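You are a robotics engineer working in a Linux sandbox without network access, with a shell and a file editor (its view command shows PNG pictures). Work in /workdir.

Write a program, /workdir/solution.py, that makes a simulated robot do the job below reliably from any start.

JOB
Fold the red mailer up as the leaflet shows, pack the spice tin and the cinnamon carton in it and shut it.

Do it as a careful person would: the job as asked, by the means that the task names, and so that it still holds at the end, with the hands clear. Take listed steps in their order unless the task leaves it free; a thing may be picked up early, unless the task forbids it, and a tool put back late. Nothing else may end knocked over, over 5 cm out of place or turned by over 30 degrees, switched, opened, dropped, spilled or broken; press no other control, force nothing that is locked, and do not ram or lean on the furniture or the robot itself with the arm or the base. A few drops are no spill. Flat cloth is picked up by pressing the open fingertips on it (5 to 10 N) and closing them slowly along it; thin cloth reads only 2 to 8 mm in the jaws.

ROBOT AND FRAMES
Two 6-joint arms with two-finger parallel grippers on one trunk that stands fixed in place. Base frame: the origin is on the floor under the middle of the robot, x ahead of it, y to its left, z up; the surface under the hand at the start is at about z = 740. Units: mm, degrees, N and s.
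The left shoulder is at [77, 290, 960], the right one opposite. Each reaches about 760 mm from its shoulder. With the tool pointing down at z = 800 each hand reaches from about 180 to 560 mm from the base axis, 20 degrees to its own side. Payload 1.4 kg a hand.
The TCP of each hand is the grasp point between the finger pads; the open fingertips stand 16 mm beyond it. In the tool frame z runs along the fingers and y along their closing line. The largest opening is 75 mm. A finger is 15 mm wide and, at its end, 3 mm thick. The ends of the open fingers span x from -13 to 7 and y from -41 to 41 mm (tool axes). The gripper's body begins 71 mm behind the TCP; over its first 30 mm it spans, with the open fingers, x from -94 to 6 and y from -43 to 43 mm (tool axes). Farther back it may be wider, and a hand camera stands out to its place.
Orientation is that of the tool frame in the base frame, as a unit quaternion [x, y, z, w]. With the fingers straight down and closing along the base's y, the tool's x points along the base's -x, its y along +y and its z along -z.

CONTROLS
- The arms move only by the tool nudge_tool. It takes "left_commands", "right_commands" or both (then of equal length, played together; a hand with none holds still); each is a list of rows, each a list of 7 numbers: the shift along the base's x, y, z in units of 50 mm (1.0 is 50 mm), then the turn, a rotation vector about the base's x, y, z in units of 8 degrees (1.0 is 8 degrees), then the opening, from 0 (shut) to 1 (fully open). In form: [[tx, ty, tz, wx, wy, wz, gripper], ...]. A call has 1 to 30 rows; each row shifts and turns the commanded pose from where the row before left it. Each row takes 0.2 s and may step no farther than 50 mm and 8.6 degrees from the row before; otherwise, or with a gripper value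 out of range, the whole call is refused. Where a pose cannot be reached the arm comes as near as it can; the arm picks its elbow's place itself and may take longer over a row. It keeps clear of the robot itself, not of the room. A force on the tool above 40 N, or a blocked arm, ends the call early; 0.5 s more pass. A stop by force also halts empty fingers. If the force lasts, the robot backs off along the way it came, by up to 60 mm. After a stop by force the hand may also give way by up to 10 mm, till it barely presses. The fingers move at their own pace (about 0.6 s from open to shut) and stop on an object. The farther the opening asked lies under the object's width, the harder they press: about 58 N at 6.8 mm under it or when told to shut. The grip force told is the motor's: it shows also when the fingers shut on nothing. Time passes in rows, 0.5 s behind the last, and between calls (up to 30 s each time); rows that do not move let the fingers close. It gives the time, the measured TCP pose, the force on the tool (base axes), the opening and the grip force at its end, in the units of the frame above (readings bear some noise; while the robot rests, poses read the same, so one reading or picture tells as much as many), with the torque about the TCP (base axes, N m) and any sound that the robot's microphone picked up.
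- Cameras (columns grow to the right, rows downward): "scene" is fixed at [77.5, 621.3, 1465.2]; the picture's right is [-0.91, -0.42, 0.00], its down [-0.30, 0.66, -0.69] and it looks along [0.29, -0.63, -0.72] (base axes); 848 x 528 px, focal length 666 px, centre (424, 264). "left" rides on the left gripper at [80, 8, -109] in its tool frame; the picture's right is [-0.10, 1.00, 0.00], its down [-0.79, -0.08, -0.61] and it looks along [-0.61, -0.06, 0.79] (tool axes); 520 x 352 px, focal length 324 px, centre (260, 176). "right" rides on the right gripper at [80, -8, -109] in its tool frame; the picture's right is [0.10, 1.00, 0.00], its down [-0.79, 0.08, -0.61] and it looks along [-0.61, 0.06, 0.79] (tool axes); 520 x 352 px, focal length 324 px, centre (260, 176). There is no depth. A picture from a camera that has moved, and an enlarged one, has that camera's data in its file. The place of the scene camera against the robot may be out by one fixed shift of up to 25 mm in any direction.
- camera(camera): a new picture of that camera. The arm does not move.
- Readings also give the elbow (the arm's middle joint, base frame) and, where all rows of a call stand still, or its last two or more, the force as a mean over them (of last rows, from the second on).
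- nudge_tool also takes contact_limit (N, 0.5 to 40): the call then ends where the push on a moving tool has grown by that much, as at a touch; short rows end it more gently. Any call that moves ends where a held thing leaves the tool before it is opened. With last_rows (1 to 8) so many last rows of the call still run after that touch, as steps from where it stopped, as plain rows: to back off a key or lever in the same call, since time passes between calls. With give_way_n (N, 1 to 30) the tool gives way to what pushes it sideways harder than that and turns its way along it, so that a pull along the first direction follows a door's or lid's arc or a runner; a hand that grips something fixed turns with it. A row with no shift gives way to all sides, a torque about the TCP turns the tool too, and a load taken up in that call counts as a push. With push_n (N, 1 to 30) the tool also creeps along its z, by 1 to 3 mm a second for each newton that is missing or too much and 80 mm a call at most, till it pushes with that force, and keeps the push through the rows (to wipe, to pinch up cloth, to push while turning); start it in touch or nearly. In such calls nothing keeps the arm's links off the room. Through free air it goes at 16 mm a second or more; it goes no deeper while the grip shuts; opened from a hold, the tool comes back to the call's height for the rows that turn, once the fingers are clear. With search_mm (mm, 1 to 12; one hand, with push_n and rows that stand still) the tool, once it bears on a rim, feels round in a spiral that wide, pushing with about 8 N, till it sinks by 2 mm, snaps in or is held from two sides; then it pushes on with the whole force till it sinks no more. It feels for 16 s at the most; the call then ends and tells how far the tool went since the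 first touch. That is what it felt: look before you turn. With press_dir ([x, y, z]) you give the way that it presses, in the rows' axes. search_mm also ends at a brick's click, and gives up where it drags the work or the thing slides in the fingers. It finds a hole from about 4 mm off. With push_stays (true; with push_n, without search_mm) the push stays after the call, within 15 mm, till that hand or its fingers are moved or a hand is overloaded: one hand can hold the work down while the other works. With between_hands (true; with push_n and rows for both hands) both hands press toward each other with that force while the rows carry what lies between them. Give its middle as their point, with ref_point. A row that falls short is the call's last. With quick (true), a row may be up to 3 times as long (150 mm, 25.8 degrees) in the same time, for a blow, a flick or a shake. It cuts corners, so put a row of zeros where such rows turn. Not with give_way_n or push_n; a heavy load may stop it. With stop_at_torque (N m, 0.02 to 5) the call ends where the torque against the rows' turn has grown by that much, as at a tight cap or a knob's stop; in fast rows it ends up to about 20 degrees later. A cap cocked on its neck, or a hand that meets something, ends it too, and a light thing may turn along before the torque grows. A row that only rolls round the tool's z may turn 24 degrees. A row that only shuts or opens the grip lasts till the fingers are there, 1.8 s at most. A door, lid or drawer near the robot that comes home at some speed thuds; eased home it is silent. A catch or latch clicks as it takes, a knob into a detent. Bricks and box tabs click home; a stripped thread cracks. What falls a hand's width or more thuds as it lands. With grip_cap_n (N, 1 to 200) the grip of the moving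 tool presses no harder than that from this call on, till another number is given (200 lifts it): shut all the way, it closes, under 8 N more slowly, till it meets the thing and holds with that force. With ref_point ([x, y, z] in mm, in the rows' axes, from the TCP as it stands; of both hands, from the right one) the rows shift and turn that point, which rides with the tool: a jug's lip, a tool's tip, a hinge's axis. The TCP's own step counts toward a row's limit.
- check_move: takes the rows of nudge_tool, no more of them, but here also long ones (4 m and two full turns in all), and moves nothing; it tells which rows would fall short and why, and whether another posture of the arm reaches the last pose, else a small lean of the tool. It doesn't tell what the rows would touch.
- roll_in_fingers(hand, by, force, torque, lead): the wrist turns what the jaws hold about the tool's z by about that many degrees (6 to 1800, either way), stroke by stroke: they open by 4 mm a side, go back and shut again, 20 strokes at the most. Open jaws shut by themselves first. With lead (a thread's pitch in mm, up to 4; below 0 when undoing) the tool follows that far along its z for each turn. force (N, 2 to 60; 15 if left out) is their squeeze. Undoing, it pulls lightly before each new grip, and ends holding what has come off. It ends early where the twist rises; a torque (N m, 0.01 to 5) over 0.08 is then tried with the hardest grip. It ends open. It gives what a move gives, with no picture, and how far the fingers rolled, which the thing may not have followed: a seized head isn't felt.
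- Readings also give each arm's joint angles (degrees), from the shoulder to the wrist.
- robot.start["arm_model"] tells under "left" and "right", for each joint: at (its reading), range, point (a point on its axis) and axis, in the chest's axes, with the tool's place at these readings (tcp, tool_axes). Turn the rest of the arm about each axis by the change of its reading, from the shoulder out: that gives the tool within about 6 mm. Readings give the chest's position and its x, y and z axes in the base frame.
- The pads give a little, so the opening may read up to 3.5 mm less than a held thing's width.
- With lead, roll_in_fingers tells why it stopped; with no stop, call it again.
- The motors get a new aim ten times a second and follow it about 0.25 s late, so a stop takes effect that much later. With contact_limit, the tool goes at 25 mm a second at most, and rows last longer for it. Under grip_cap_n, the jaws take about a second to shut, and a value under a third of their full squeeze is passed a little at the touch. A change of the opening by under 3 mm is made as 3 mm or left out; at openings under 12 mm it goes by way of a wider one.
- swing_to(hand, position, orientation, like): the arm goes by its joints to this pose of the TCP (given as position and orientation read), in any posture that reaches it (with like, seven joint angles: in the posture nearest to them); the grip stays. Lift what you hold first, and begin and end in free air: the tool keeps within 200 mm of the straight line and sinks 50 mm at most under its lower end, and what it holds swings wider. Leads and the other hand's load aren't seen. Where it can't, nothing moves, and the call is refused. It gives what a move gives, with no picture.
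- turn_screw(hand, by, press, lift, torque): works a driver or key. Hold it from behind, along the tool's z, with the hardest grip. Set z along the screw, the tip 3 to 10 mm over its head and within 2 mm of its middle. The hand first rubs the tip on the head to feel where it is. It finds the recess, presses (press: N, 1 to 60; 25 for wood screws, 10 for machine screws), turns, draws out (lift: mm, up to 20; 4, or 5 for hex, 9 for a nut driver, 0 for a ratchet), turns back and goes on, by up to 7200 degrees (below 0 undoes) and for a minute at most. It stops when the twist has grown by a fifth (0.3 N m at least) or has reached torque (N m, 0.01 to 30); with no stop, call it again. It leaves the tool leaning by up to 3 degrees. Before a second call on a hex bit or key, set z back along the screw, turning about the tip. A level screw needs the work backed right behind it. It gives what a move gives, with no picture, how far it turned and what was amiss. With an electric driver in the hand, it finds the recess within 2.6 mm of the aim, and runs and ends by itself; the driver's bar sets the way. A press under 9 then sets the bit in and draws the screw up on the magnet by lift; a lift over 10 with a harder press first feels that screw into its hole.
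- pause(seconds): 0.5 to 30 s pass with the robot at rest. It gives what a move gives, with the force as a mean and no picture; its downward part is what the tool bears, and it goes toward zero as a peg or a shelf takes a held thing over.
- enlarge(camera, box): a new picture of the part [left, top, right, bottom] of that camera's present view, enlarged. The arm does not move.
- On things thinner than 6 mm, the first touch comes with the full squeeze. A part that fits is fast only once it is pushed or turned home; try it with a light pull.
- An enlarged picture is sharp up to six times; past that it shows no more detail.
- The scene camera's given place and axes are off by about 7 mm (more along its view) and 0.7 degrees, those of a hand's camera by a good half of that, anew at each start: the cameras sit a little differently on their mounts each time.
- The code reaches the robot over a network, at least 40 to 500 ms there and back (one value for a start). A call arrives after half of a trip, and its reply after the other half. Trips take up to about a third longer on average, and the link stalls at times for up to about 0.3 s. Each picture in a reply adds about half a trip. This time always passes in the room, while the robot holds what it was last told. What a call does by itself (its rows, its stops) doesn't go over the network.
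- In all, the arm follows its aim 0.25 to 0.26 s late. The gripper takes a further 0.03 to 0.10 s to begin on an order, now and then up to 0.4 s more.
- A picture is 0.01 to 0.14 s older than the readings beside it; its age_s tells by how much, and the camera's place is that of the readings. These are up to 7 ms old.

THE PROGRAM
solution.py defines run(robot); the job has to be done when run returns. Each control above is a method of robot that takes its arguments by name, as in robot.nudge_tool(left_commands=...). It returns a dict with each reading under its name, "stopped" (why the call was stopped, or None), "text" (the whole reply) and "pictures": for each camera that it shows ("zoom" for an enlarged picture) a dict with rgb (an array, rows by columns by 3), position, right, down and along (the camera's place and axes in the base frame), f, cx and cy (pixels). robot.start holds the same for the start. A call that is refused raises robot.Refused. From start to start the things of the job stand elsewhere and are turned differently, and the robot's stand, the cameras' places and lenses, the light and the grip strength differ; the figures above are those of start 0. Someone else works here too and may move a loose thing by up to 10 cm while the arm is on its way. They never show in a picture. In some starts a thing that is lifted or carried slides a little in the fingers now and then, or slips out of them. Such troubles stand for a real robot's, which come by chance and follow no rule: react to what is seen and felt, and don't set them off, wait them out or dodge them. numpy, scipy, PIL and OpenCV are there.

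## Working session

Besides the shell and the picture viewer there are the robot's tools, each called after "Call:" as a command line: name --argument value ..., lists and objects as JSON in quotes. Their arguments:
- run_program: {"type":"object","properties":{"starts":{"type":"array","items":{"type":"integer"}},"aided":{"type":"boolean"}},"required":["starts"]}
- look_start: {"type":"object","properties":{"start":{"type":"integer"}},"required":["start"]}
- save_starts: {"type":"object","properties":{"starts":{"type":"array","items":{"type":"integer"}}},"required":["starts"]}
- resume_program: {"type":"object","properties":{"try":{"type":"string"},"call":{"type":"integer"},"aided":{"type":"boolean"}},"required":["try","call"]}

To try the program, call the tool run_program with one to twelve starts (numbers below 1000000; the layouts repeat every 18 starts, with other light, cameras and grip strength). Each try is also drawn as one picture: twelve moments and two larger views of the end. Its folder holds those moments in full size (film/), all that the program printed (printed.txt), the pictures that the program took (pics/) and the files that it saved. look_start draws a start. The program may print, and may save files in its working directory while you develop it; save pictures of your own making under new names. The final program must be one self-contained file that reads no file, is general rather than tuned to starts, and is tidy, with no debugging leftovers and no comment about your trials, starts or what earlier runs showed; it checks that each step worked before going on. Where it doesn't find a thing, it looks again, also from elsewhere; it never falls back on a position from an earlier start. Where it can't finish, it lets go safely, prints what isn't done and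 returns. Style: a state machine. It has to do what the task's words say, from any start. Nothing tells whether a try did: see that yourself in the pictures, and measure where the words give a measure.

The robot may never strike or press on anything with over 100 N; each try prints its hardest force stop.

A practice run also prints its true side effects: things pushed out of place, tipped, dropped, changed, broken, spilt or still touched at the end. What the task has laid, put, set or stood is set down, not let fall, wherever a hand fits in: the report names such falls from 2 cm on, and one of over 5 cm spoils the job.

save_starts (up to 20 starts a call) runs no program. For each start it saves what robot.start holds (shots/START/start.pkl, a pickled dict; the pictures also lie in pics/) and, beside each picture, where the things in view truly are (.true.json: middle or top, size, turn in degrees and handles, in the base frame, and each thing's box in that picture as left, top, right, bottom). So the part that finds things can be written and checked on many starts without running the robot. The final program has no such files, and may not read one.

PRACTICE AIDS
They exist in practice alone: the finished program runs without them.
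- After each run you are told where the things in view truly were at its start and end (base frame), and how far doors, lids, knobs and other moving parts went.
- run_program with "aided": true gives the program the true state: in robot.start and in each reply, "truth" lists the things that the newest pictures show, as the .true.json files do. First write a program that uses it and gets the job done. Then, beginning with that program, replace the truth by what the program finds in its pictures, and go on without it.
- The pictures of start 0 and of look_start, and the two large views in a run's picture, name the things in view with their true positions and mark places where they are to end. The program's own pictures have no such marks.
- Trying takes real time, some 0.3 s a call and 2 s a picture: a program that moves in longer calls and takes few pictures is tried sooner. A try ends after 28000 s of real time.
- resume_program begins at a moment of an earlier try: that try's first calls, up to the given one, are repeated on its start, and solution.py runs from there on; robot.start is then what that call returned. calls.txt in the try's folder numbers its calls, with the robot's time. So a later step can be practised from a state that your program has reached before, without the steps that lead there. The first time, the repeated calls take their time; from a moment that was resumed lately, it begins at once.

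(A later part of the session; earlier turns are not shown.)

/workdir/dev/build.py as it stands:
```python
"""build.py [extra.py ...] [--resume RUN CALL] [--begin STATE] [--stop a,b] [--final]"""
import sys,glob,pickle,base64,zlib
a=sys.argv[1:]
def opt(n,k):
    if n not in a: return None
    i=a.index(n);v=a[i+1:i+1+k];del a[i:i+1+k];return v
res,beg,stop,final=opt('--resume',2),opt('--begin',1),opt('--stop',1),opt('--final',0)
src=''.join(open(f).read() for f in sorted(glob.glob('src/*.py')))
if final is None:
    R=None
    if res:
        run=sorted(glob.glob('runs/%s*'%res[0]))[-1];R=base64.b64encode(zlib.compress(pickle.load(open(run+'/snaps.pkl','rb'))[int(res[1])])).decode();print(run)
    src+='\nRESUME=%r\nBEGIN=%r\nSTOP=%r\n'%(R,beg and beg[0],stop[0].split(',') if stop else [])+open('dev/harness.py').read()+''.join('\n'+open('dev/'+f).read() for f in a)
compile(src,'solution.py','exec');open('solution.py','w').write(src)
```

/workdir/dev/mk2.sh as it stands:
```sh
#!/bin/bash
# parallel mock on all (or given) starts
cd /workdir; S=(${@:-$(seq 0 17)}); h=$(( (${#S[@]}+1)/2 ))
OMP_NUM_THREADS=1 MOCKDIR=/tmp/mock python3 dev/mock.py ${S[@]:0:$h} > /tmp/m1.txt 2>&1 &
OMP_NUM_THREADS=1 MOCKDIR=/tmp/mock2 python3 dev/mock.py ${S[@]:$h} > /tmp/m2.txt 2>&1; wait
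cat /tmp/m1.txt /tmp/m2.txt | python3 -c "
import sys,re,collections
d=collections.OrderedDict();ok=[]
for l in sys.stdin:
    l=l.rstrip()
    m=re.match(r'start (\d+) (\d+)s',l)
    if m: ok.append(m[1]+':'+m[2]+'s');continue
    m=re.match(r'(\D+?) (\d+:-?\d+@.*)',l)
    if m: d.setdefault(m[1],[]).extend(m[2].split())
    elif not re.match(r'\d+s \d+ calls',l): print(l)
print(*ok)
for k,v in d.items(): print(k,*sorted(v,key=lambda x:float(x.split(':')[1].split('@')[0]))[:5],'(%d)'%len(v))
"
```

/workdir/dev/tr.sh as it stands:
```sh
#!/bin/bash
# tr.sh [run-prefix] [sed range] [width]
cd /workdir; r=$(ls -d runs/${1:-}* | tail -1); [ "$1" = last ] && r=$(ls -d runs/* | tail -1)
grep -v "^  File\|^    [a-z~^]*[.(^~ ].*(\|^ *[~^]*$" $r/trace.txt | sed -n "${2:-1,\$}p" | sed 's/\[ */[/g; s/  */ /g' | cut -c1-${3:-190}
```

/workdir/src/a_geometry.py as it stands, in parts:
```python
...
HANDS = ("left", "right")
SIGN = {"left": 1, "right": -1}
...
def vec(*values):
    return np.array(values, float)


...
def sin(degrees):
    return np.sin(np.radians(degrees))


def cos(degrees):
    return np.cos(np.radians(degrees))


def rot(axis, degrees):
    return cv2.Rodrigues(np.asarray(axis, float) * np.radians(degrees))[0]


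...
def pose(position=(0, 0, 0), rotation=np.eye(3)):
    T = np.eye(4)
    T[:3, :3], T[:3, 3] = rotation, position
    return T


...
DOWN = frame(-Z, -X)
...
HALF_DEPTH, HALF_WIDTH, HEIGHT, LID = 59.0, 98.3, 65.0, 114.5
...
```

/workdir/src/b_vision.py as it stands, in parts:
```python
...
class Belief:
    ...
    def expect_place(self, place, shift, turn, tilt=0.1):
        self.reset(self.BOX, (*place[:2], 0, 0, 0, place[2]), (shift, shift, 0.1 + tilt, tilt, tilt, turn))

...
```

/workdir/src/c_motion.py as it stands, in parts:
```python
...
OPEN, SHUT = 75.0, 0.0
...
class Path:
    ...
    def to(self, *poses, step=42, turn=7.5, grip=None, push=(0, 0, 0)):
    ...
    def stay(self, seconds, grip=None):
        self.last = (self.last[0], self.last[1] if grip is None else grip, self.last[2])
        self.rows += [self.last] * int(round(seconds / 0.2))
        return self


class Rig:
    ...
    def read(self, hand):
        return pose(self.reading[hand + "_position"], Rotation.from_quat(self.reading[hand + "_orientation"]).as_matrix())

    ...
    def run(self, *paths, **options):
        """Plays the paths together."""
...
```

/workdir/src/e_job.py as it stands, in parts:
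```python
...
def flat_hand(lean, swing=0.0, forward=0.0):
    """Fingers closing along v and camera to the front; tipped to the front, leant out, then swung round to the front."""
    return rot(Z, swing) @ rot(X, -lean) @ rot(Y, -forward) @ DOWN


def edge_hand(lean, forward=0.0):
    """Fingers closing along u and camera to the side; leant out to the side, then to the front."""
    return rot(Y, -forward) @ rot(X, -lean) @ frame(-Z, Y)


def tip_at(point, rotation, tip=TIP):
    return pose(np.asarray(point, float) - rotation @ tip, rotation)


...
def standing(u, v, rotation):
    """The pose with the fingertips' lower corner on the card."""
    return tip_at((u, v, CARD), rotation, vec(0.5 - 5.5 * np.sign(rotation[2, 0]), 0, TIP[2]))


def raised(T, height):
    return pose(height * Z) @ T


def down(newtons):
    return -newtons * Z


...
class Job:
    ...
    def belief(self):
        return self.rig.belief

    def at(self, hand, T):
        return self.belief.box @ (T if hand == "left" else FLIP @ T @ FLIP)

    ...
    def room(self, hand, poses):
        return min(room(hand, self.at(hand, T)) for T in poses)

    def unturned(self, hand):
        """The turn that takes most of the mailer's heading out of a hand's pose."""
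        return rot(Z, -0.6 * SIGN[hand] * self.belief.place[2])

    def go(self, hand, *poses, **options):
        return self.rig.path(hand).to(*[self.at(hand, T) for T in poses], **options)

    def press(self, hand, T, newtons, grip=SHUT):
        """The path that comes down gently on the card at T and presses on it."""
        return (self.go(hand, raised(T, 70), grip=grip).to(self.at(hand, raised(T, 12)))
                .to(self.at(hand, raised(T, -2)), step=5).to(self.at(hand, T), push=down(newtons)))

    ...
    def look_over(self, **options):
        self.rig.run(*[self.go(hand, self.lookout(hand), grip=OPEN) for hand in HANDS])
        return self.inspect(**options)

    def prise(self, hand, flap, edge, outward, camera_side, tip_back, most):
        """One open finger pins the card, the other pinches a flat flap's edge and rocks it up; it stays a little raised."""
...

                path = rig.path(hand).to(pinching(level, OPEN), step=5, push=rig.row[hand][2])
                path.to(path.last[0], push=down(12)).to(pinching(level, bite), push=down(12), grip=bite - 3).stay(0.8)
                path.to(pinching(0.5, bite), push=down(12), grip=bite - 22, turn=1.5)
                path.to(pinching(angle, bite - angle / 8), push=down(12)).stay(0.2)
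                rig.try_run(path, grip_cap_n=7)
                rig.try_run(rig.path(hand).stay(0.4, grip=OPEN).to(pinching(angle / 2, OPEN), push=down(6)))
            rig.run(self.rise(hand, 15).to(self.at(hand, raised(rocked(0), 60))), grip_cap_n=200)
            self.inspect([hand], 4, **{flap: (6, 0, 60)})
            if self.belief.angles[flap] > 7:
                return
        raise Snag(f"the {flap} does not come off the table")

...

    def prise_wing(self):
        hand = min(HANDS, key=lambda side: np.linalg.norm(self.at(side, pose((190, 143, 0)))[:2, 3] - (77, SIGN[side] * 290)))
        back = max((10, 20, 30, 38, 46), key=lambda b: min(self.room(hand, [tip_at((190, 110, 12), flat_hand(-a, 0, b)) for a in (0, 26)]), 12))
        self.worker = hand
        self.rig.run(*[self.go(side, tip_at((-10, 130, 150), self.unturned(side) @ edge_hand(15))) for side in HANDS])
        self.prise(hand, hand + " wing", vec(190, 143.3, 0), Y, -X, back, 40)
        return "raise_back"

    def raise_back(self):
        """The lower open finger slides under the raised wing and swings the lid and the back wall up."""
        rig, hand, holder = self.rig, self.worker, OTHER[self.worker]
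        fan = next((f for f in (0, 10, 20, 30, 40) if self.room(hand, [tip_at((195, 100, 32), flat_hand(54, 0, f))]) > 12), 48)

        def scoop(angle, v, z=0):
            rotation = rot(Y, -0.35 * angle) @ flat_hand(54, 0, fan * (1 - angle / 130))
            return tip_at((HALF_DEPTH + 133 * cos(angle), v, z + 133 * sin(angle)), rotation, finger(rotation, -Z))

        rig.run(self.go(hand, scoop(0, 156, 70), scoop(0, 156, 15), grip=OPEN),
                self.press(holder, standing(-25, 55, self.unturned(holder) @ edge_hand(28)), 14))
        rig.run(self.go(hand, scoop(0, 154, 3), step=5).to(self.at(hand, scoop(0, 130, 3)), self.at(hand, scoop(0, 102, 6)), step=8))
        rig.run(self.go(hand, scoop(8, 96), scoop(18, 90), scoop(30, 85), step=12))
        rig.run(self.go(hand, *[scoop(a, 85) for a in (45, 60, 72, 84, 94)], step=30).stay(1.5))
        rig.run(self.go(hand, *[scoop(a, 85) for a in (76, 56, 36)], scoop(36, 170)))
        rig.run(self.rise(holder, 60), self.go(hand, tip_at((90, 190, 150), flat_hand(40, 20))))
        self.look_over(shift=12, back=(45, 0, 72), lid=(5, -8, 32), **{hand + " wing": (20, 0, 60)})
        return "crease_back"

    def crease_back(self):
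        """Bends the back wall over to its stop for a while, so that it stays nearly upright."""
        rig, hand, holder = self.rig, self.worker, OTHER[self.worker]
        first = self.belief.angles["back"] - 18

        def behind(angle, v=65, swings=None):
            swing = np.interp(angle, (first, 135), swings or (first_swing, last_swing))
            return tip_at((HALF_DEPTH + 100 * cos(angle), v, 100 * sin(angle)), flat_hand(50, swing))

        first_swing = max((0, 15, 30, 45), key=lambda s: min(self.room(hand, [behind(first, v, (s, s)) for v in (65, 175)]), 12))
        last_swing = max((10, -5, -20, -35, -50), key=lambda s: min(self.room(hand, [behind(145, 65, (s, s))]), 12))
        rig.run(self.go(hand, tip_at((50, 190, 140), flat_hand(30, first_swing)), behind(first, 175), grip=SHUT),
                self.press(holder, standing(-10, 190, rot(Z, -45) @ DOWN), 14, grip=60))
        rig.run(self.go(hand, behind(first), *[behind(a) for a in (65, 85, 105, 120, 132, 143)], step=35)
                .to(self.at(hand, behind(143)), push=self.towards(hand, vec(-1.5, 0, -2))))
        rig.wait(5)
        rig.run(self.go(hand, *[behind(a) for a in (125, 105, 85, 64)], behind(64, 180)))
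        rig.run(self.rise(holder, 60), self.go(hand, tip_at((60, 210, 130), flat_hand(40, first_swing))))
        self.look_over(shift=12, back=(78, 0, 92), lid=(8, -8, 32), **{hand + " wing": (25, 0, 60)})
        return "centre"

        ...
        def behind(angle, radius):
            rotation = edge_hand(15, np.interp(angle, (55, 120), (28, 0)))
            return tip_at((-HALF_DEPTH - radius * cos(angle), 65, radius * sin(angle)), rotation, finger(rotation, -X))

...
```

Call:
run_program --starts '[0,13]' --aided true

```text
start 0: the program ran to its end; ended at 80 s after 33 calls; force stops 0; side effects: parcel left dust is still touched; picture: runs/022_start0/film.png
truly, at the start (base frame, mm): red mailer middle [329.0, -13.0, 741.0], turned -80.0 degrees; spice tin middle [394.0, 370.0, 750.0], turned -121.0 degrees; red mailer inside top [333.0, -12.0, 743.0], turned -80.0 degrees; cinnamon carton middle [460.0, -387.0, 750.0], turned -71.0 degrees; red mailer left outer wall middle [307.0, 116.0, 741.0], turned to -0.0 degrees (shut 90.0, open 0.0); red mailer left wall top middle [301.0, 152.0, 741.0], turned to 0.0 degrees (shut 90.0, open 0.0); red mailer left inner wall middle [295.0, 186.0, 741.0], turned to 0.0 degrees (shut 90.0, open 0.0); red mailer left back ear middle [398.0, 122.0, 741.0], turned to 0.0 degrees (shut 90.0, open 0.0); red mailer left front ear middle [220.0, 92.0, 741.0], turned to -0.0 degrees (shut 90.0, open 0.0); red mailer right outer wall middle [351.0, -142.0, 741.0], turned to -0.0 degrees (shut 90.0, open 0.0); red mailer right front ear middle [260.0, -148.0, 741.0], turned to -0.0 degrees (shut 90.0, open 0.0); red mailer right wall top middle [357.0, -177.0, 741.0], turned to 0.0 degrees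 (shut 90.0, open 0.0); red mailer right inner wall middle [363.0, -212.0, 741.0], turned to 0.0 degrees (shut 90.0, open 0.0); red mailer front wall middle [239.0, -28.0, 741.0], turned to 0.0 degrees (shut 90.0, open 0.0); red mailer back wall middle [420.0, 2.0, 741.0], turned to -0.0 degrees (shut 90.0, open 0.0); red mailer right back ear middle [438.0, -117.0, 741.0], turned to 0.0 degrees (shut 90.0, open 0.0)
truly, at the end (base frame, mm): red mailer middle [267.0, -40.0, 742.0], turned -62.0 degrees; spice tin middle [394.0, 370.0, 750.0], turned -121.0 degrees; red mailer inside top [271.0, -38.0, 743.0], turned -62.0 degrees; cinnamon carton middle [460.0, -387.0, 750.0], turned -71.0 degrees; red mailer left lid wing middle [352.0, 129.0, 820.0], turned to 19.9 degrees (shut 90.0, open 0.0); red mailer left back ear middle [286.0, 107.0, 759.0], turned to 0.1 degrees (shut 90.0, open 0.0); red mailer lid middle [407.0, 34.0, 813.0], turned to 2.2 degrees (shut 90.0, open 0.0); red mailer tuck flap middle [468.0, 66.0, 865.0], turned to 0.3 degrees (shut 90.0, open 0.0); red mailer back wall middle [343.0, 0.0, 760.0], turned to 34.7 degrees (shut 90.0, open 0.0); red mailer left outer wall middle [206.0, 76.0, 742.0], turned to 0.4 degrees (shut 90.0, open 0.0); red mailer right inner wall middle [361.0, -219.0, 742.0], turned to -0.0 degrees (shut 90.0, open 0.0); red mailer right wall top middle [345.0, -188.0, 742.0], turned to 0.0 degrees (shut 90.0, open 0.0); red mailer left wall top middle [189.0, 108.0, 742.0], turned to 0.5 degrees (shut 90.0, open 0.0); red mailer right outer wall middle [328.0, -156.0, 742.0], turned to 0.0 degrees (shut 90.0, open 0.0); red mailer right front ear middle [244.0, -189.0, 742.0], turned to 1.3 degrees (shut 90.0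, open 0.0); red mailer left inner wall middle [173.0, 139.0, 743.0], turned to 0.4 degrees (shut 90.0, open 0.0)
truly, parts that move: red mailer left outer wall turns from 90 (shut) to 0 (open) degrees: -0 at the start, -0 to 0.5 on the way, 0.4 at the end; red mailer left wall top turns from 90 (shut) to 0 (open) degrees: 0 at the start, 0 to 0.5 on the way, 0.5 at the end; red mailer left inner wall turns from 90 (shut) to 0 (open) degrees: 0 at the start, 0 to 0.4 on the way, 0.4 at the end; red mailer left back ear turns from 90 (shut) to 0 (open) degrees: 0 at the start, 0 to 0.1 on the way, 0.1 at the end; red mailer left front ear turns from 90 (shut) to 0 (open) degrees: -0 at the start, -0 to -0 on the way, 0 at the end; red mailer right outer wall turns from 90 (shut) to 0 (open) degrees: -0 at the start, -0 to -0 on the way, 0 at the end; red mailer right front ear turns from 90 (shut) to 0 (open) degrees: -0 at the start, -0 to 1.3 on the way, 1.3 at the end; red mailer right wall top turns from 90 (shut) to 0 (open) degrees: 0 at the start, 0 to 0.1 on the way, 0 at the end
<run_path>.Snag: the left hand cannot reach [492. 123. 850.] in ['step', 'centre', 'run', 'aims']

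start 13: the program ran to its end; ended at 81 s after 42 calls; force stops 0; side effects: none; picture: runs/022_start13/film.png
truly, at the start (base frame, mm): red mailer middle [464.0, 43.0, 741.0], turned -102.0 degrees; spice tin middle [569.0, 368.0, 750.0], turned 35.0 degrees; red mailer inside top [468.0, 42.0, 743.0], turned -102.0 degrees; cinnamon carton middle [623.0, -241.0, 750.0], turned -68.0 degrees; red mailer right inner wall middle [423.0, -155.0, 741.0], turned to 0.0 degrees (shut 90.0, open 0.0); red mailer left inner wall middle [506.0, 241.0, 741.0], turned to 0.0 degrees (shut 90.0, open 0.0); red mailer right wall top middle [430.0, -120.0, 741.0], turned to 0.0 degrees (shut 90.0, open 0.0); red mailer left front ear middle [401.0, 180.0, 741.0], turned to -0.0 degrees (shut 90.0, open 0.0)
truly, at the end (base frame, mm): red mailer middle [463.0, 45.0, 742.0], turned -98.0 degrees; spice tin middle [569.0, 368.0, 750.0], turned 35.0 degrees; red mailer inside top [467.0, 44.0, 743.0], turned -98.0 degrees; cinnamon carton middle [623.0, -241.0, 750.0], turned -68.0 degrees; red mailer right lid wing middle [627.0, -92.0, 742.0], turned to 0.1 degrees (shut 90.0, open 0.0); red mailer right back ear middle [535.0, -88.0, 742.0], turned to 0.1 degrees (shut 90.0, open 0.0); red mailer lid middle [643.0, 18.0, 742.0], turned to 0.0 degrees (shut 90.0, open 0.0); red mailer tuck flap middle [728.0, 6.0, 742.0], turned to 0.2 degrees (shut 90.0, open 0.0); red mailer back wall middle [554.0, 31.0, 742.0], turned to -0.0 degrees (shut 90.0, open 0.0); red mailer left outer wall middle [482.0, 174.0, 742.0], turned to -0.0 degrees (shut 90.0, open 0.0); red mailer left wall top middle [487.0, 210.0, 742.0], turned to 0.0 degrees (shut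 90.0, open 0.0); red mailer left inner wall middle [492.0, 245.0, 742.0], turned to 0.0 degrees (shut 90.0, open 0.0); red mailer left front ear middle [391.0, 178.0, 742.0], turned to 0.0 degrees (shut 90.0, open 0.0); red mailer left back ear middle [570.0, 152.0, 742.0], turned to 0.0 degrees (shut 90.0, open 0.0); red mailer right outer wall middle [444.0, -85.0, 742.0], turned to 0.0 degrees (shut 90.0, open 0.0); red mailer right wall top middle [439.0, -120.0, 742.0], turned to -0.0 degrees (shut 90.0, open 0.0)
truly, parts that move: red mailer right inner wall turns from 90 (shut) to 0 (open) degrees: 0 at the start, 0 to 0 on the way, 0 at the end; red mailer left inner wall turns from 90 (shut) to 0 (open) degrees: 0 at the start, 0 to 0 on the way, 0 at the end; red mailer right wall top turns from 90 (shut) to 0 (open) degrees: 0 at the start, 0 to 0 on the way, -0 at the end; red mailer left front ear turns from 90 (shut) to 0 (open) degrees: -0 at the start, -0 to -0 on the way, 0 at the end; red mailer front wall turns from 90 (shut) to 0 (open) degrees: 0 at the start, 0 to 0 on the way, 0 at the end; red mailer right front ear turns from 90 (shut) to 0 (open) degrees: -0 at the start, -0 to -0 on the way, -0 at the end; red mailer right outer wall turns from 90 (shut) to 0 (open) degrees: -0 at the start, -0 to 0.1 on the way, 0 at the end; red mailer left outer wall turns from 90 (shut) to 0 (open) degrees: -0 at the start, -0 to -0 on the way, -0 at the end
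<run_path>.Snag: the right wing does not come off the table in ['step', 'prise_wing', 'prise']
```

```bash
cd /workdir && dev/tr.sh 022_start0 '14,$' 170 | grep -v " camera " | sed 's/^ *\([0-9]*\) [0-9.]* /\1 /';  dev/tr.sh 022_start13 '12,30' 170 | grep -v " camera "| sed 's/^ *\([0-9]*\) [0-9.]* /\1 /'
```

```text
8 prise l:[191 113 16] lag[2 -1 0] F[1 -1 2] w75 [329 -13 741 10 t0] 
9 try_run l:[191 103 12] lag[5 1 4] F[-6 5 13] w46 [330 -11 742 10 t0] LLW=7
10 try_run l:[191 117 13] lag[5 -7 -2] F[1 -2 8] w74 [330 -11 742 10 t0] LLW=7
11 try_run l:[190 104 22] lag[5 -6 2] F[-1 1 11] w52 [330 -12 742 10 t0] LLW=43
12 try_run l:[192 121 19] lag[4 -12 -3] F[1 -3 8] w75 [330 -12 742 10 t0] LLW=18
13 prise l:[192 113 61] lag[1 -1 4] F[-1 0 -1] w75 [331 -12 742 10 t0] LLW=18
 fit 0.78/45 [334.6 -16.7 9.3] lw=18
--- raise_back @14
15 raise_back l:[192 134 46] lag[0 0 -1] F[-1 -1 1] w75 r:[-25 -51 6] lag[0 0 -1] F[-1 -2 17] w0 [331 -12 741 10 t0] LLW=18
16 raise_back l:[192 83 36] lag[0 -3 1] F[-4 2 2] w75 [331 -12 741 10 t0] LLW=27
17 raise_back l:[172 73 80] lag[-4 -10 17] F[3 0 -4] w75 [331 -13 741 9 t0] BW=15 LLW=39 lid=7
18 raise_back l:[50 73 152] lag[-17 -10 6] F[4 3 1] w75 [331 -13 741 9 t0] BW=79 LLW=37 lid=8
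19 raise_back l:[156 150 98] lag[4 -2 9] F[-1 -1 -2] w75 [332 -13 741 9 t0] BW=35 LLW=20
20 raise_back l:[89 192 148] lag[1 -2 2] F[2 -1 -1] w75 r:[-25 -52 63] lag[0 0 1] F[0 0 -3] w0 [332 -13 741 9 t0] BW=35 LLW=20
21 look_over l:[-50 140 149] lag[0 0 1] F[1 -2 1] w75 r:[-50 -139 147] lag[0 -1 3] F[0 0 -1] w75 [332 -13 741 9 t0] BW=35 LLW=20
 fit 0.93/119 [331.4 -22.1 8.7] b=35
 fit 0.77/132 [331.2 -18.4 9. ] b=35
--- crease_back @23
24 crease_back l:[154 171 27] lag[1 4 2] F[-6 1 3] w0 r:[-12 -190 3] lag[1 -1 0] F[3 1 14] w60 [331 -13 742 9 t0] BW=35 LLW=20
25 crease_back l:[-10 67 53] lag[-10 -2 7] F[2 0 2] w0 [273 -37 742 26 t0] BW=80 LLW=26
26 pause [268 -40 741 28 t0] BW=76 LLW=26
27 crease_back l:[101 177 85] lag[2 3 5] F[-3 -1 0] w0 [268 -40 741 28 t0] BW=36 LLW=26
28 crease_back l:[60 207 129] lag[0 3 1] F[2 -1 -1] w0 r:[-10 -194 63] lag[-1 3 0] F[0 0 -2] w60 [268 -40 742 28 t0] BW=36 LLW=26
29 look_over l:[-51 140 148] lag[1 0 2] F[3 -3 0] w75 r:[-52 -140 148] lag[2 0 2] F[2 0 -1] w75 [268 -40 742 28 t0] BW=36 LLW=26
 fit 0.79/85 [267.8 -47.5 27.6] b=32 l=8 lw=28
 fit 0.79/104 [267.2 -45.5 28. ] b=33 l=4 lw=29
--- centre @31
32 centre l:[181 155 114] lag[-1 -5 4] F[-4 2 0] w75 r:[-52 -197 167] lag[2 -3 3] F[0 1 -2] w75 [268 -40 742 28 t0] BW=36 LLW=26
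33 centre l:[158 109 82] lag[2 -2 0] F[-2 1 2] w2 [267 -40 742 28 t0] BW=35 LLW=20 lid=2
Traceback (most recent call last):
<run_path>.Snag: the left hand cannot reach [492. 123. 850.]
--- end @33
 fit 1.00/49 [460.9 37.1 -12.2] 
8 prise r:[192 -111 19] lag[1 -1 -3] F[3 3 1] w75 [464 43 741 -12 t0] 
9 try_run r:[195 -100 8] lag[-2 -5 9] F[-5 -5 11] w47 [464 43 742 -12 t0] 
10 try_run r:[198 -108 10] lag[-4 -4 2] F[4 4 4] w75 [464 43 742 -12 t0] 
11 try_run r:[196 -100 8] lag[-3 -6 9] F[1 1 9] w46 [464 43 742 -11 t0] 
12 try_run r:[197 -108 10] lag[-4 -4 2] F[5 5 2] w74 [464 43 742 -11 t0] 
13 prise r:[191 -110 65] lag[2 -2 1] F[1 0 0] w74 [464 43 742 -11 t0] 
 fit 1.00/50 [461.3 37.2 -11.9] rw=2
15 prise r:[192 -110 22] lag[1 -2 -5] F[1 0 2] w74 [464 43 742 -11 t0] 
16 try_run r:[196 -103 8] lag[-2 -4 9] F[-3 -4 11] w47 [464 43 742 -11 t0] 
17 try_run r:[197 -109 9] lag[-4 -3 3] F[3 3 3] w75 [464 43 742 -11 t0] 
18 try_run r:[196 -101 8] lag[-2 -5 9] F[0 0 10] w47 [464 43 742 -11 t0] 
19 try_run r:[197 -110 10] lag[-3 -2 2] F[7 6 3] w75 [464 43 742 -11 t0] 
20 prise r:[191 -111 66] lag[1 -1 0] F[5 5 -1] w75 [464 43 742 -11 t0] 
 fit 1.00/50 [461.4 37.2 -11.3] rw=2
22 prise r:[192 -112 20] lag[1 0 -4] F[-1 0 3] w75 [464 43 742 -11 t0] 
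```

View /workdir/runs/022_start0/film.png

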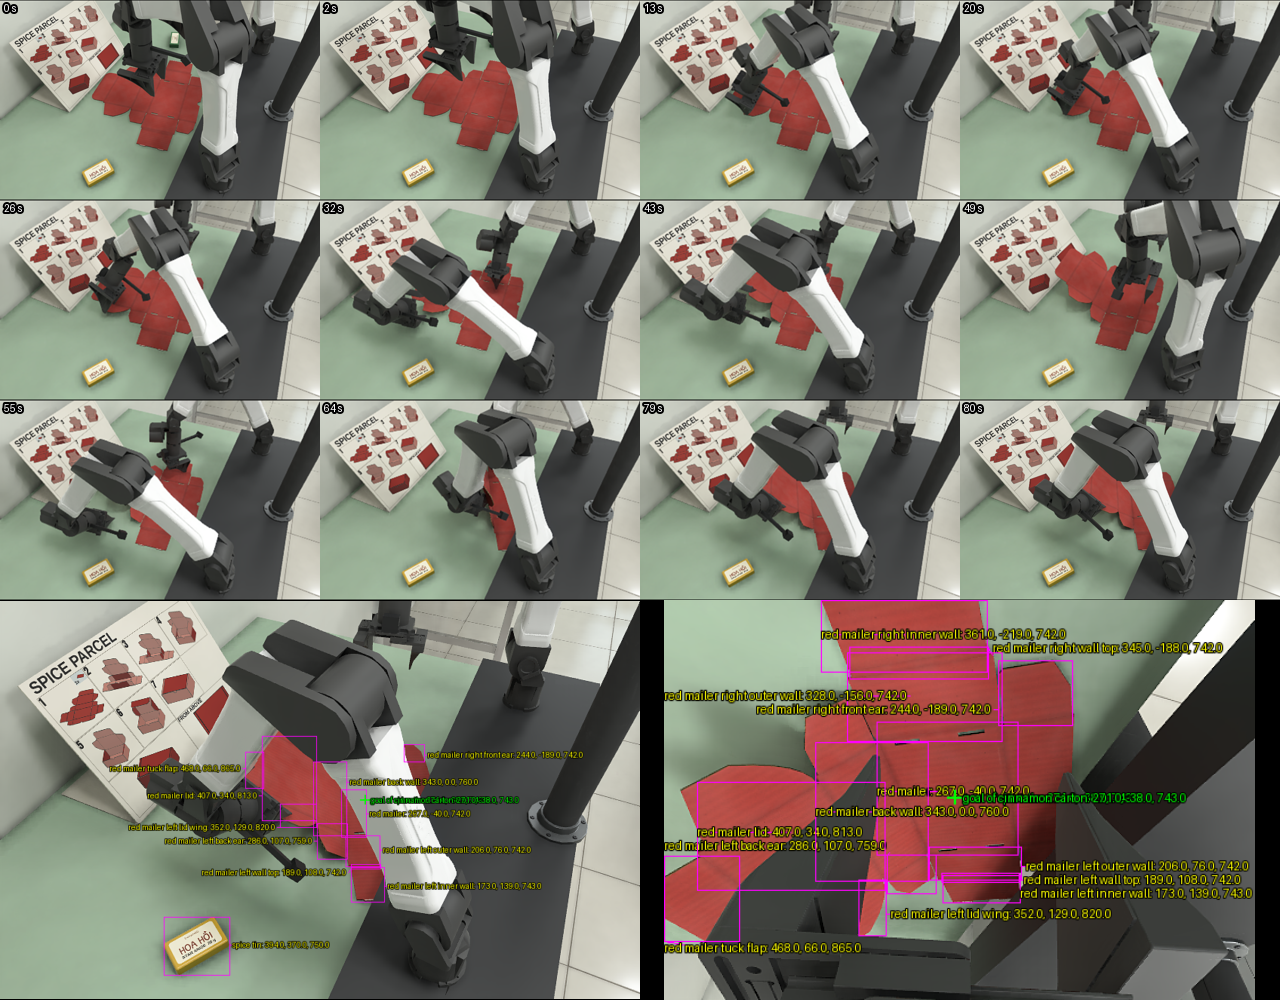

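```bash
cd /workdir && python3 - <<'E'
p='src/e_job.py';s=open(p).read()
s=s.replace("**{flap: (6, 0, 60)}","**{flap: (9, 0, 60)}")
a=s.index('    def prise_wing(self):');b=s.index('    def raise_back(self):')
s=s[:a]+'''    def draw_near(self):
        """Both hands press lightly on the floor and draw the blank toward the robot."""
        spot, pull = standing(-5, 68, edge_hand(33)), pose(-50 * X)
        self.rig.run(*[self.press(hand, spot, 6).to(pull @ self.at(hand, spot), step=6, push=down(6) - 3 * X).stay(0.2)
                       .to(pull @ self.at(hand, raised(spot, 60))) for hand in HANDS])
        self.belief.expect_place(self.belief.place - (35, 0, 0), 20, 5)
        self.look_over(shift=20)
        return "prise_wing"

    def prise_wing(self):
        hand = min(HANDS, key=lambda side: np.linalg.norm(self.at(side, pose((190, 143, 0)))[:2, 3] - (77, SIGN[side] * 290)))
        back = next((b for b in (5, 12, 20) if self.room(hand, [tip_at((190, 110, 12), flat_hand(-a, 0, b)) for a in (0, 22)]) > 5), None)
        if back is None:
            return "draw_near"
        self.worker = hand
        self.rig.run(*[self.go(side, tip_at((-10, 130, 150), self.unturned(side) @ edge_hand(15))) for side in HANDS])
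        self.prise(hand, hand + " wing", vec(190, 143.3, 0), Y, -X, back, 40)
        return "raise_back"

'''+s[b:]
s=s.replace('''            swing = np.interp(angle, (first, 135), swings or (first_swing, last_swing))
            return tip_at((HALF_DEPTH + 100 * cos(angle), v, 100 * sin(angle)), flat_hand(50, swing))
''','''            swing = np.interp(angle, (first, 135), swings or (first_swing, last_swing))
            radius = np.interp(angle, (30, 70, 105, 140), (110, 135, 135, 95))
            return tip_at((HALF_DEPTH + radius * cos(angle), v, radius * sin(angle)), flat_hand(50, swing))
''')
s=s.replace("self.press(holder, standing(-10, 190, rot(Z, -45) @ DOWN), 14, grip=60))","self.press(holder, standing(-8, 182, edge_hand(38)), 22, grip=OPEN))")
s=s.replace("*[behind(a) for a in (65, 85, 105, 120, 132, 143)], step=35)\n                .to(self.at(hand, behind(143)), push","*[behind(a) for a in (50, 70, 88, 105, 120, 134, 147)], step=30)\n                .to(self.at(hand, behind(147)), push")
open(p,'w').write(s)
E
python3 dev/build.py --stop left_ears; dev/mk2.sh
```

```text
start 8 sol.Snag: the right hand cannot reach [ 451. -179.  829.] in ['step', 'crease_back', 'run', 'aims']
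start 10 sol.Snag: the right hand cannot reach [ 358. -261.  845.] in ['step', 'crease_back', 'run', 'aims']
0:120s 1:123s 2:123s 3:119s 4:137s 5:123s 6:122s 7:122s 9:122s 11:130s 12:130s 13:154s 14:124s 15:121s 16:129s 17:123s
prise_wing/prise/try_run left reach 0:7@11 (1)
raise_back right cinnamon carton 1:4@16 9:5@16 6:8@16 (3)
raise_back left spice tin 3:2@16 4:5@25 10:7@16 (3)
raise_front/prise hands 9:21@48 16:24@48 17:24@48 5:25@48 13:25@65 (6)
prise_wing/prise/try_run right reach 17:10@9 9:12@11 13:12@28 (3)
raise_front/prise/try_run hands 9:23@46 (1)
crease_back left plate 16:5@25 (1)
crease_back/look_over left plate 16:5@29 (1)
centre left plate 16:4@33 (1)
prise_wing/prise right reach 17:11@6 (1)
```

```bash
cd /workdir && ls && ls src dev && wc -l src/*.py dev/*.py && cat src/a_geometry.py
```

```text
dev
pics
runs
shots
solution.py
src
start0
dev:
a1.py
a2.py
a3.py
a4.py
a5.py
a6.py
a7.py
a8.py
build.py
e1.py
e2.py
e3.py
e4.py
e5.py
e6.py
geo0.py
hand.py
harness.py
lib0.py
mk.py
mk2.sh
mock.py
model.py
mont.py
pnp.pkl
pnp.py
rect.py
t1.py
tr.sh
w.py
x1.py
x2.py
x3.py

src:
a_geometry.py
b_vision.py
c_motion.py
e_job.py
  175 src/a_geometry.py
  294 src/b_vision.py
  130 src/c_motion.py
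  312 src/e_job.py
   16 dev/a1.py
   24 dev/a2.py
   21 dev/a3.py
   11 dev/a4.py
   18 dev/a5.py
   30 dev/a6.py
   31 dev/a7.py
   45 dev/a8.py
   14 dev/build.py
   20 dev/e1.py
   19 dev/e2.py
   28 dev/e3.py
   23 dev/e4.py
   19 dev/e5.py
   30 dev/e6.py
   40 dev/geo0.py
   19 dev/hand.py
   64 dev/harness.py
  133 dev/lib0.py
   14 dev/mk.py
   66 dev/mock.py
   19 dev/model.py
   23 dev/mont.py
   57 dev/pnp.py
   16 dev/rect.py
   18 dev/t1.py
    8 dev/w.py
   21 dev/x1.py
   14 dev/x2.py
   26 dev/x3.py
 1798 total
import copy

import cv2
import numpy as np
from scipy.spatial.transform import Rotation

# ---------------------------------------------------------------- geometry (mm, degrees)

X, Y, Z = np.eye(3)
TABLE = 740.0
HANDS = ("left", "right")
SIGN = {"left": 1, "right": -1}
OTHER = {"left": "right", "right": "left"}


def vec(*values):
    return np.array(values, float)


def unit(v):
    return np.asarray(v, float) / np.linalg.norm(v)


def sin(degrees):
    return np.sin(np.radians(degrees))


def cos(degrees):
    return np.cos(np.radians(degrees))


def rot(axis, degrees):
    return cv2.Rodrigues(np.asarray(axis, float) * np.radians(degrees))[0]


def turn_between(a, b):
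    """Rotation vector, in degrees, that turns pose a into pose b."""
    return Rotation.from_matrix(b[:3, :3] @ a[:3, :3].T).as_rotvec(degrees=True)


def pose(position=(0, 0, 0), rotation=np.eye(3)):
    T = np.eye(4)
    T[:3, :3], T[:3, 3] = rotation, position
    return T


def inv(T):
    return pose(-T[:3, 3] @ T[:3, :3], T[:3, :3].T)


def apply(T, points):
    return np.asarray(points, float) @ T[:3, :3].T + T[:3, 3]


def about(point, axis, degrees):
    R = rot(axis, degrees)
    return pose(point - R @ point, R)


def twist(six):
    return pose(six[:3], rot(six[3:], 1.0))


def frame(z, x):
    z = unit(z)
    x = unit(x - z * np.dot(x, z))
    return np.column_stack([x, np.cross(z, x), z])


def blend(a, b, share):
    return pose(a[:3, 3] + share * (b[:3, 3] - a[:3, 3]), rot(turn_between(a, b), share) @ a[:3, :3])


DOWN = frame(-Z, -X)

# ---------------------------------------------------------------- the arms

JOINT_LOW = vec(-148, -88, 2, -88, 2, -118)
JOINT_HIGH = vec(173, 118, 175, 88, 178, 118)
UPPER_ARM, FOREARM, WRIST_LINK = 264.0, 252.24, 73.9


def arm_posture(hand, T):
    """For a tool pose: the room left to the nearest limit, and a point on and the axis of each joint."""
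    mirror = vec(1, SIGN[hand], 1)
    x, z = T[:3, 0] * mirror, T[:3, 2] * mirror
    base = vec(60, 300, 960)
    wrist = T[:3, 3] * mirror - 166.5 * z - 44 * x
    out = unit((wrist - base) * vec(1, 1, 0))
    across = vec(-out[1], out[0], 0)
    link = unit(z - (z @ across) * across)
    normal = np.cross(link, across)
    shoulder, fore_end = base + 20 * out, wrist - WRIST_LINK * link
    r, h = (fore_end - shoulder) @ out, (fore_end - shoulder)[2]
    bend = np.arccos(np.clip((r * r + h * h - UPPER_ARM ** 2 - FOREARM ** 2) / (2 * UPPER_ARM * FOREARM), -1, 1))
    lift = np.arctan2(r, h) - np.arctan2(FOREARM * np.sin(bend), UPPER_ARM + FOREARM * np.cos(bend))
    elbow = shoulder + UPPER_ARM * (np.sin(lift) * out + np.cos(lift) * Z)
    pitch = np.arctan2(link @ out, link[2]) % (2 * np.pi)
    bend += np.radians(13.76)
    angles = np.degrees([-np.arctan2(out[1], out[0]), lift, bend, pitch - lift - bend,
                         np.arccos(-z @ across), np.arctan2(np.cross(normal, x) @ z, -normal @ x)])
    spare = min((angles - JOINT_LOW).min(), (JOINT_HIGH - angles).min(), (505 - np.hypot(r, h)) / 2)
    points = np.array([base, shoulder, elbow, fore_end, wrist, wrist]) * mirror
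    axes = np.array([-Z, across, across, across, normal, -z]) * mirror * SIGN[hand]
    return spare, points, axes, angles


HULL = np.array([(x, side * y, z) for side in (1, -1)
                 for x, y, z in ((98, 20, -103), (98, 20, -131), (-94, 43, -54), (-94, 43, -101),
                                 (6, 43, -71), (-74, 25, -195), (-14, 25, -195))])
TRUNK_FRONT, TRUNK_TOP = 150.0, 880.0


def room(hand, T):
    """How far a tool pose keeps from the arm's limits (degrees) and from the trunk's plate (2 mm to a degree)."""
    hull = apply(T, HULL)
    return min(arm_posture(hand, T)[0], np.maximum(hull[:, 0] - TRUNK_FRONT, hull[:, 2] - TRUNK_TOP).min() / 2)


# ---------------------------------------------------------------- the mailer
# Its frame lies on the table under the middle of the floor: u toward the lid, v to the left.

CARD = 2.8
HALF_DEPTH, HALF_WIDTH, HEIGHT, LID = 59.0, 98.3, 65.0, 114.5


def mirrored(half):
    return half + [(u, -v) for u, v in half[::-1] if v]


def blank_panels():
    """name: (parent, a point of its crease, its direction away from the crease, its outline), all when flat."""
    panels = {
        "floor": (None, (0, 0), (0, 0), mirrored([(59, 98.3), (-59, 98.3)])),
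        "front": ("floor", (-59, 0), (-1, 0), mirrored([(-59, 95.5), (-124, 95.5), (-124, 10), (-117, 7), (-114, 0)])),
        "back": ("floor", (59, 0), (1, 0), mirrored([(124, 95.5), (59, 95.5)])),
        "lid": ("back", (124, 0), (1, 0), mirrored([(238.5, 87.8), (124, 87.8)])),
        "tuck": ("lid", (238.5, 0), (1, 0),
                 mirrored([(296.5, 59), (294.7, 68.2), (289.5, 76), (281.7, 81.2), (272.5, 83), (238.5, 83)])),
    }
    ear = [(121.3, 95), (119.3, 125.5), (106, 150.2), (65.3, 150.2), (62, 146.7), (62, 95)]
    wing = [(231.3, 87), (211.8, 143.3), (174.5, 143.3), (160, 134.5), (148.7, 124.8), (138.5, 114.5),
            (131, 105), (127.5, 96), (127.5, 87)]
    for side, s in SIGN.items():
        for name, parent, v, outline in (
                ("front ear", "front", 95, [(-u, v) for u, v in ear]),
                ("back ear", "back", 95, ear),
                ("wing", "lid", 87, wing),
                ("outer", "floor", 98.3, [(60.2, 98.3), (60.2, 163.4), (-60.2, 163.4), (-60.2, 98.3)]),
                ("top", side + " outer", 163.4, [(56, 163.4), (56, 170.2), (-56, 170.2), (-56, 163.4)]),
                ("inner", side + " top", 170.2, [(56, 170.2), (52.7, 233.3), (-52.7, 233.3), (-56, 170.2)])):
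            panels[f"{side} {name}"] = (parent, (0, s * v), (0, s), [(a, s * b) for a, b in outline])
    return {name: (parent, vec(*crease, CARD / 2), vec(*away, 0), np.array(outline, float))
            for name, (parent, crease, away, outline) in panels.items()}


PANELS = blank_panels()
CREASES = [name for name in PANELS if name != "floor"]
CREASE_AXIS = {name: np.cross(PANELS[name][2], Z) for name in CREASES}


def panel_poses(angles):
    """Where each panel's flat coordinates lie in the mailer's frame when it is folded by these angles."""
    poses = {"floor": np.eye(4)}
    for name in CREASES:
        parent, crease = PANELS[name][:2]
        poses[name] = poses[parent] @ about(crease, CREASE_AXIS[name], angles.get(name, 0.0))
    return poses


def slab(outline, low, high):
    return np.array([[(u, v, z) for u, v in outline] for z in (low, high)], float)


SLABS = {name: slab(panel[3], 0, CARD) for name, panel in PANELS.items()}
```

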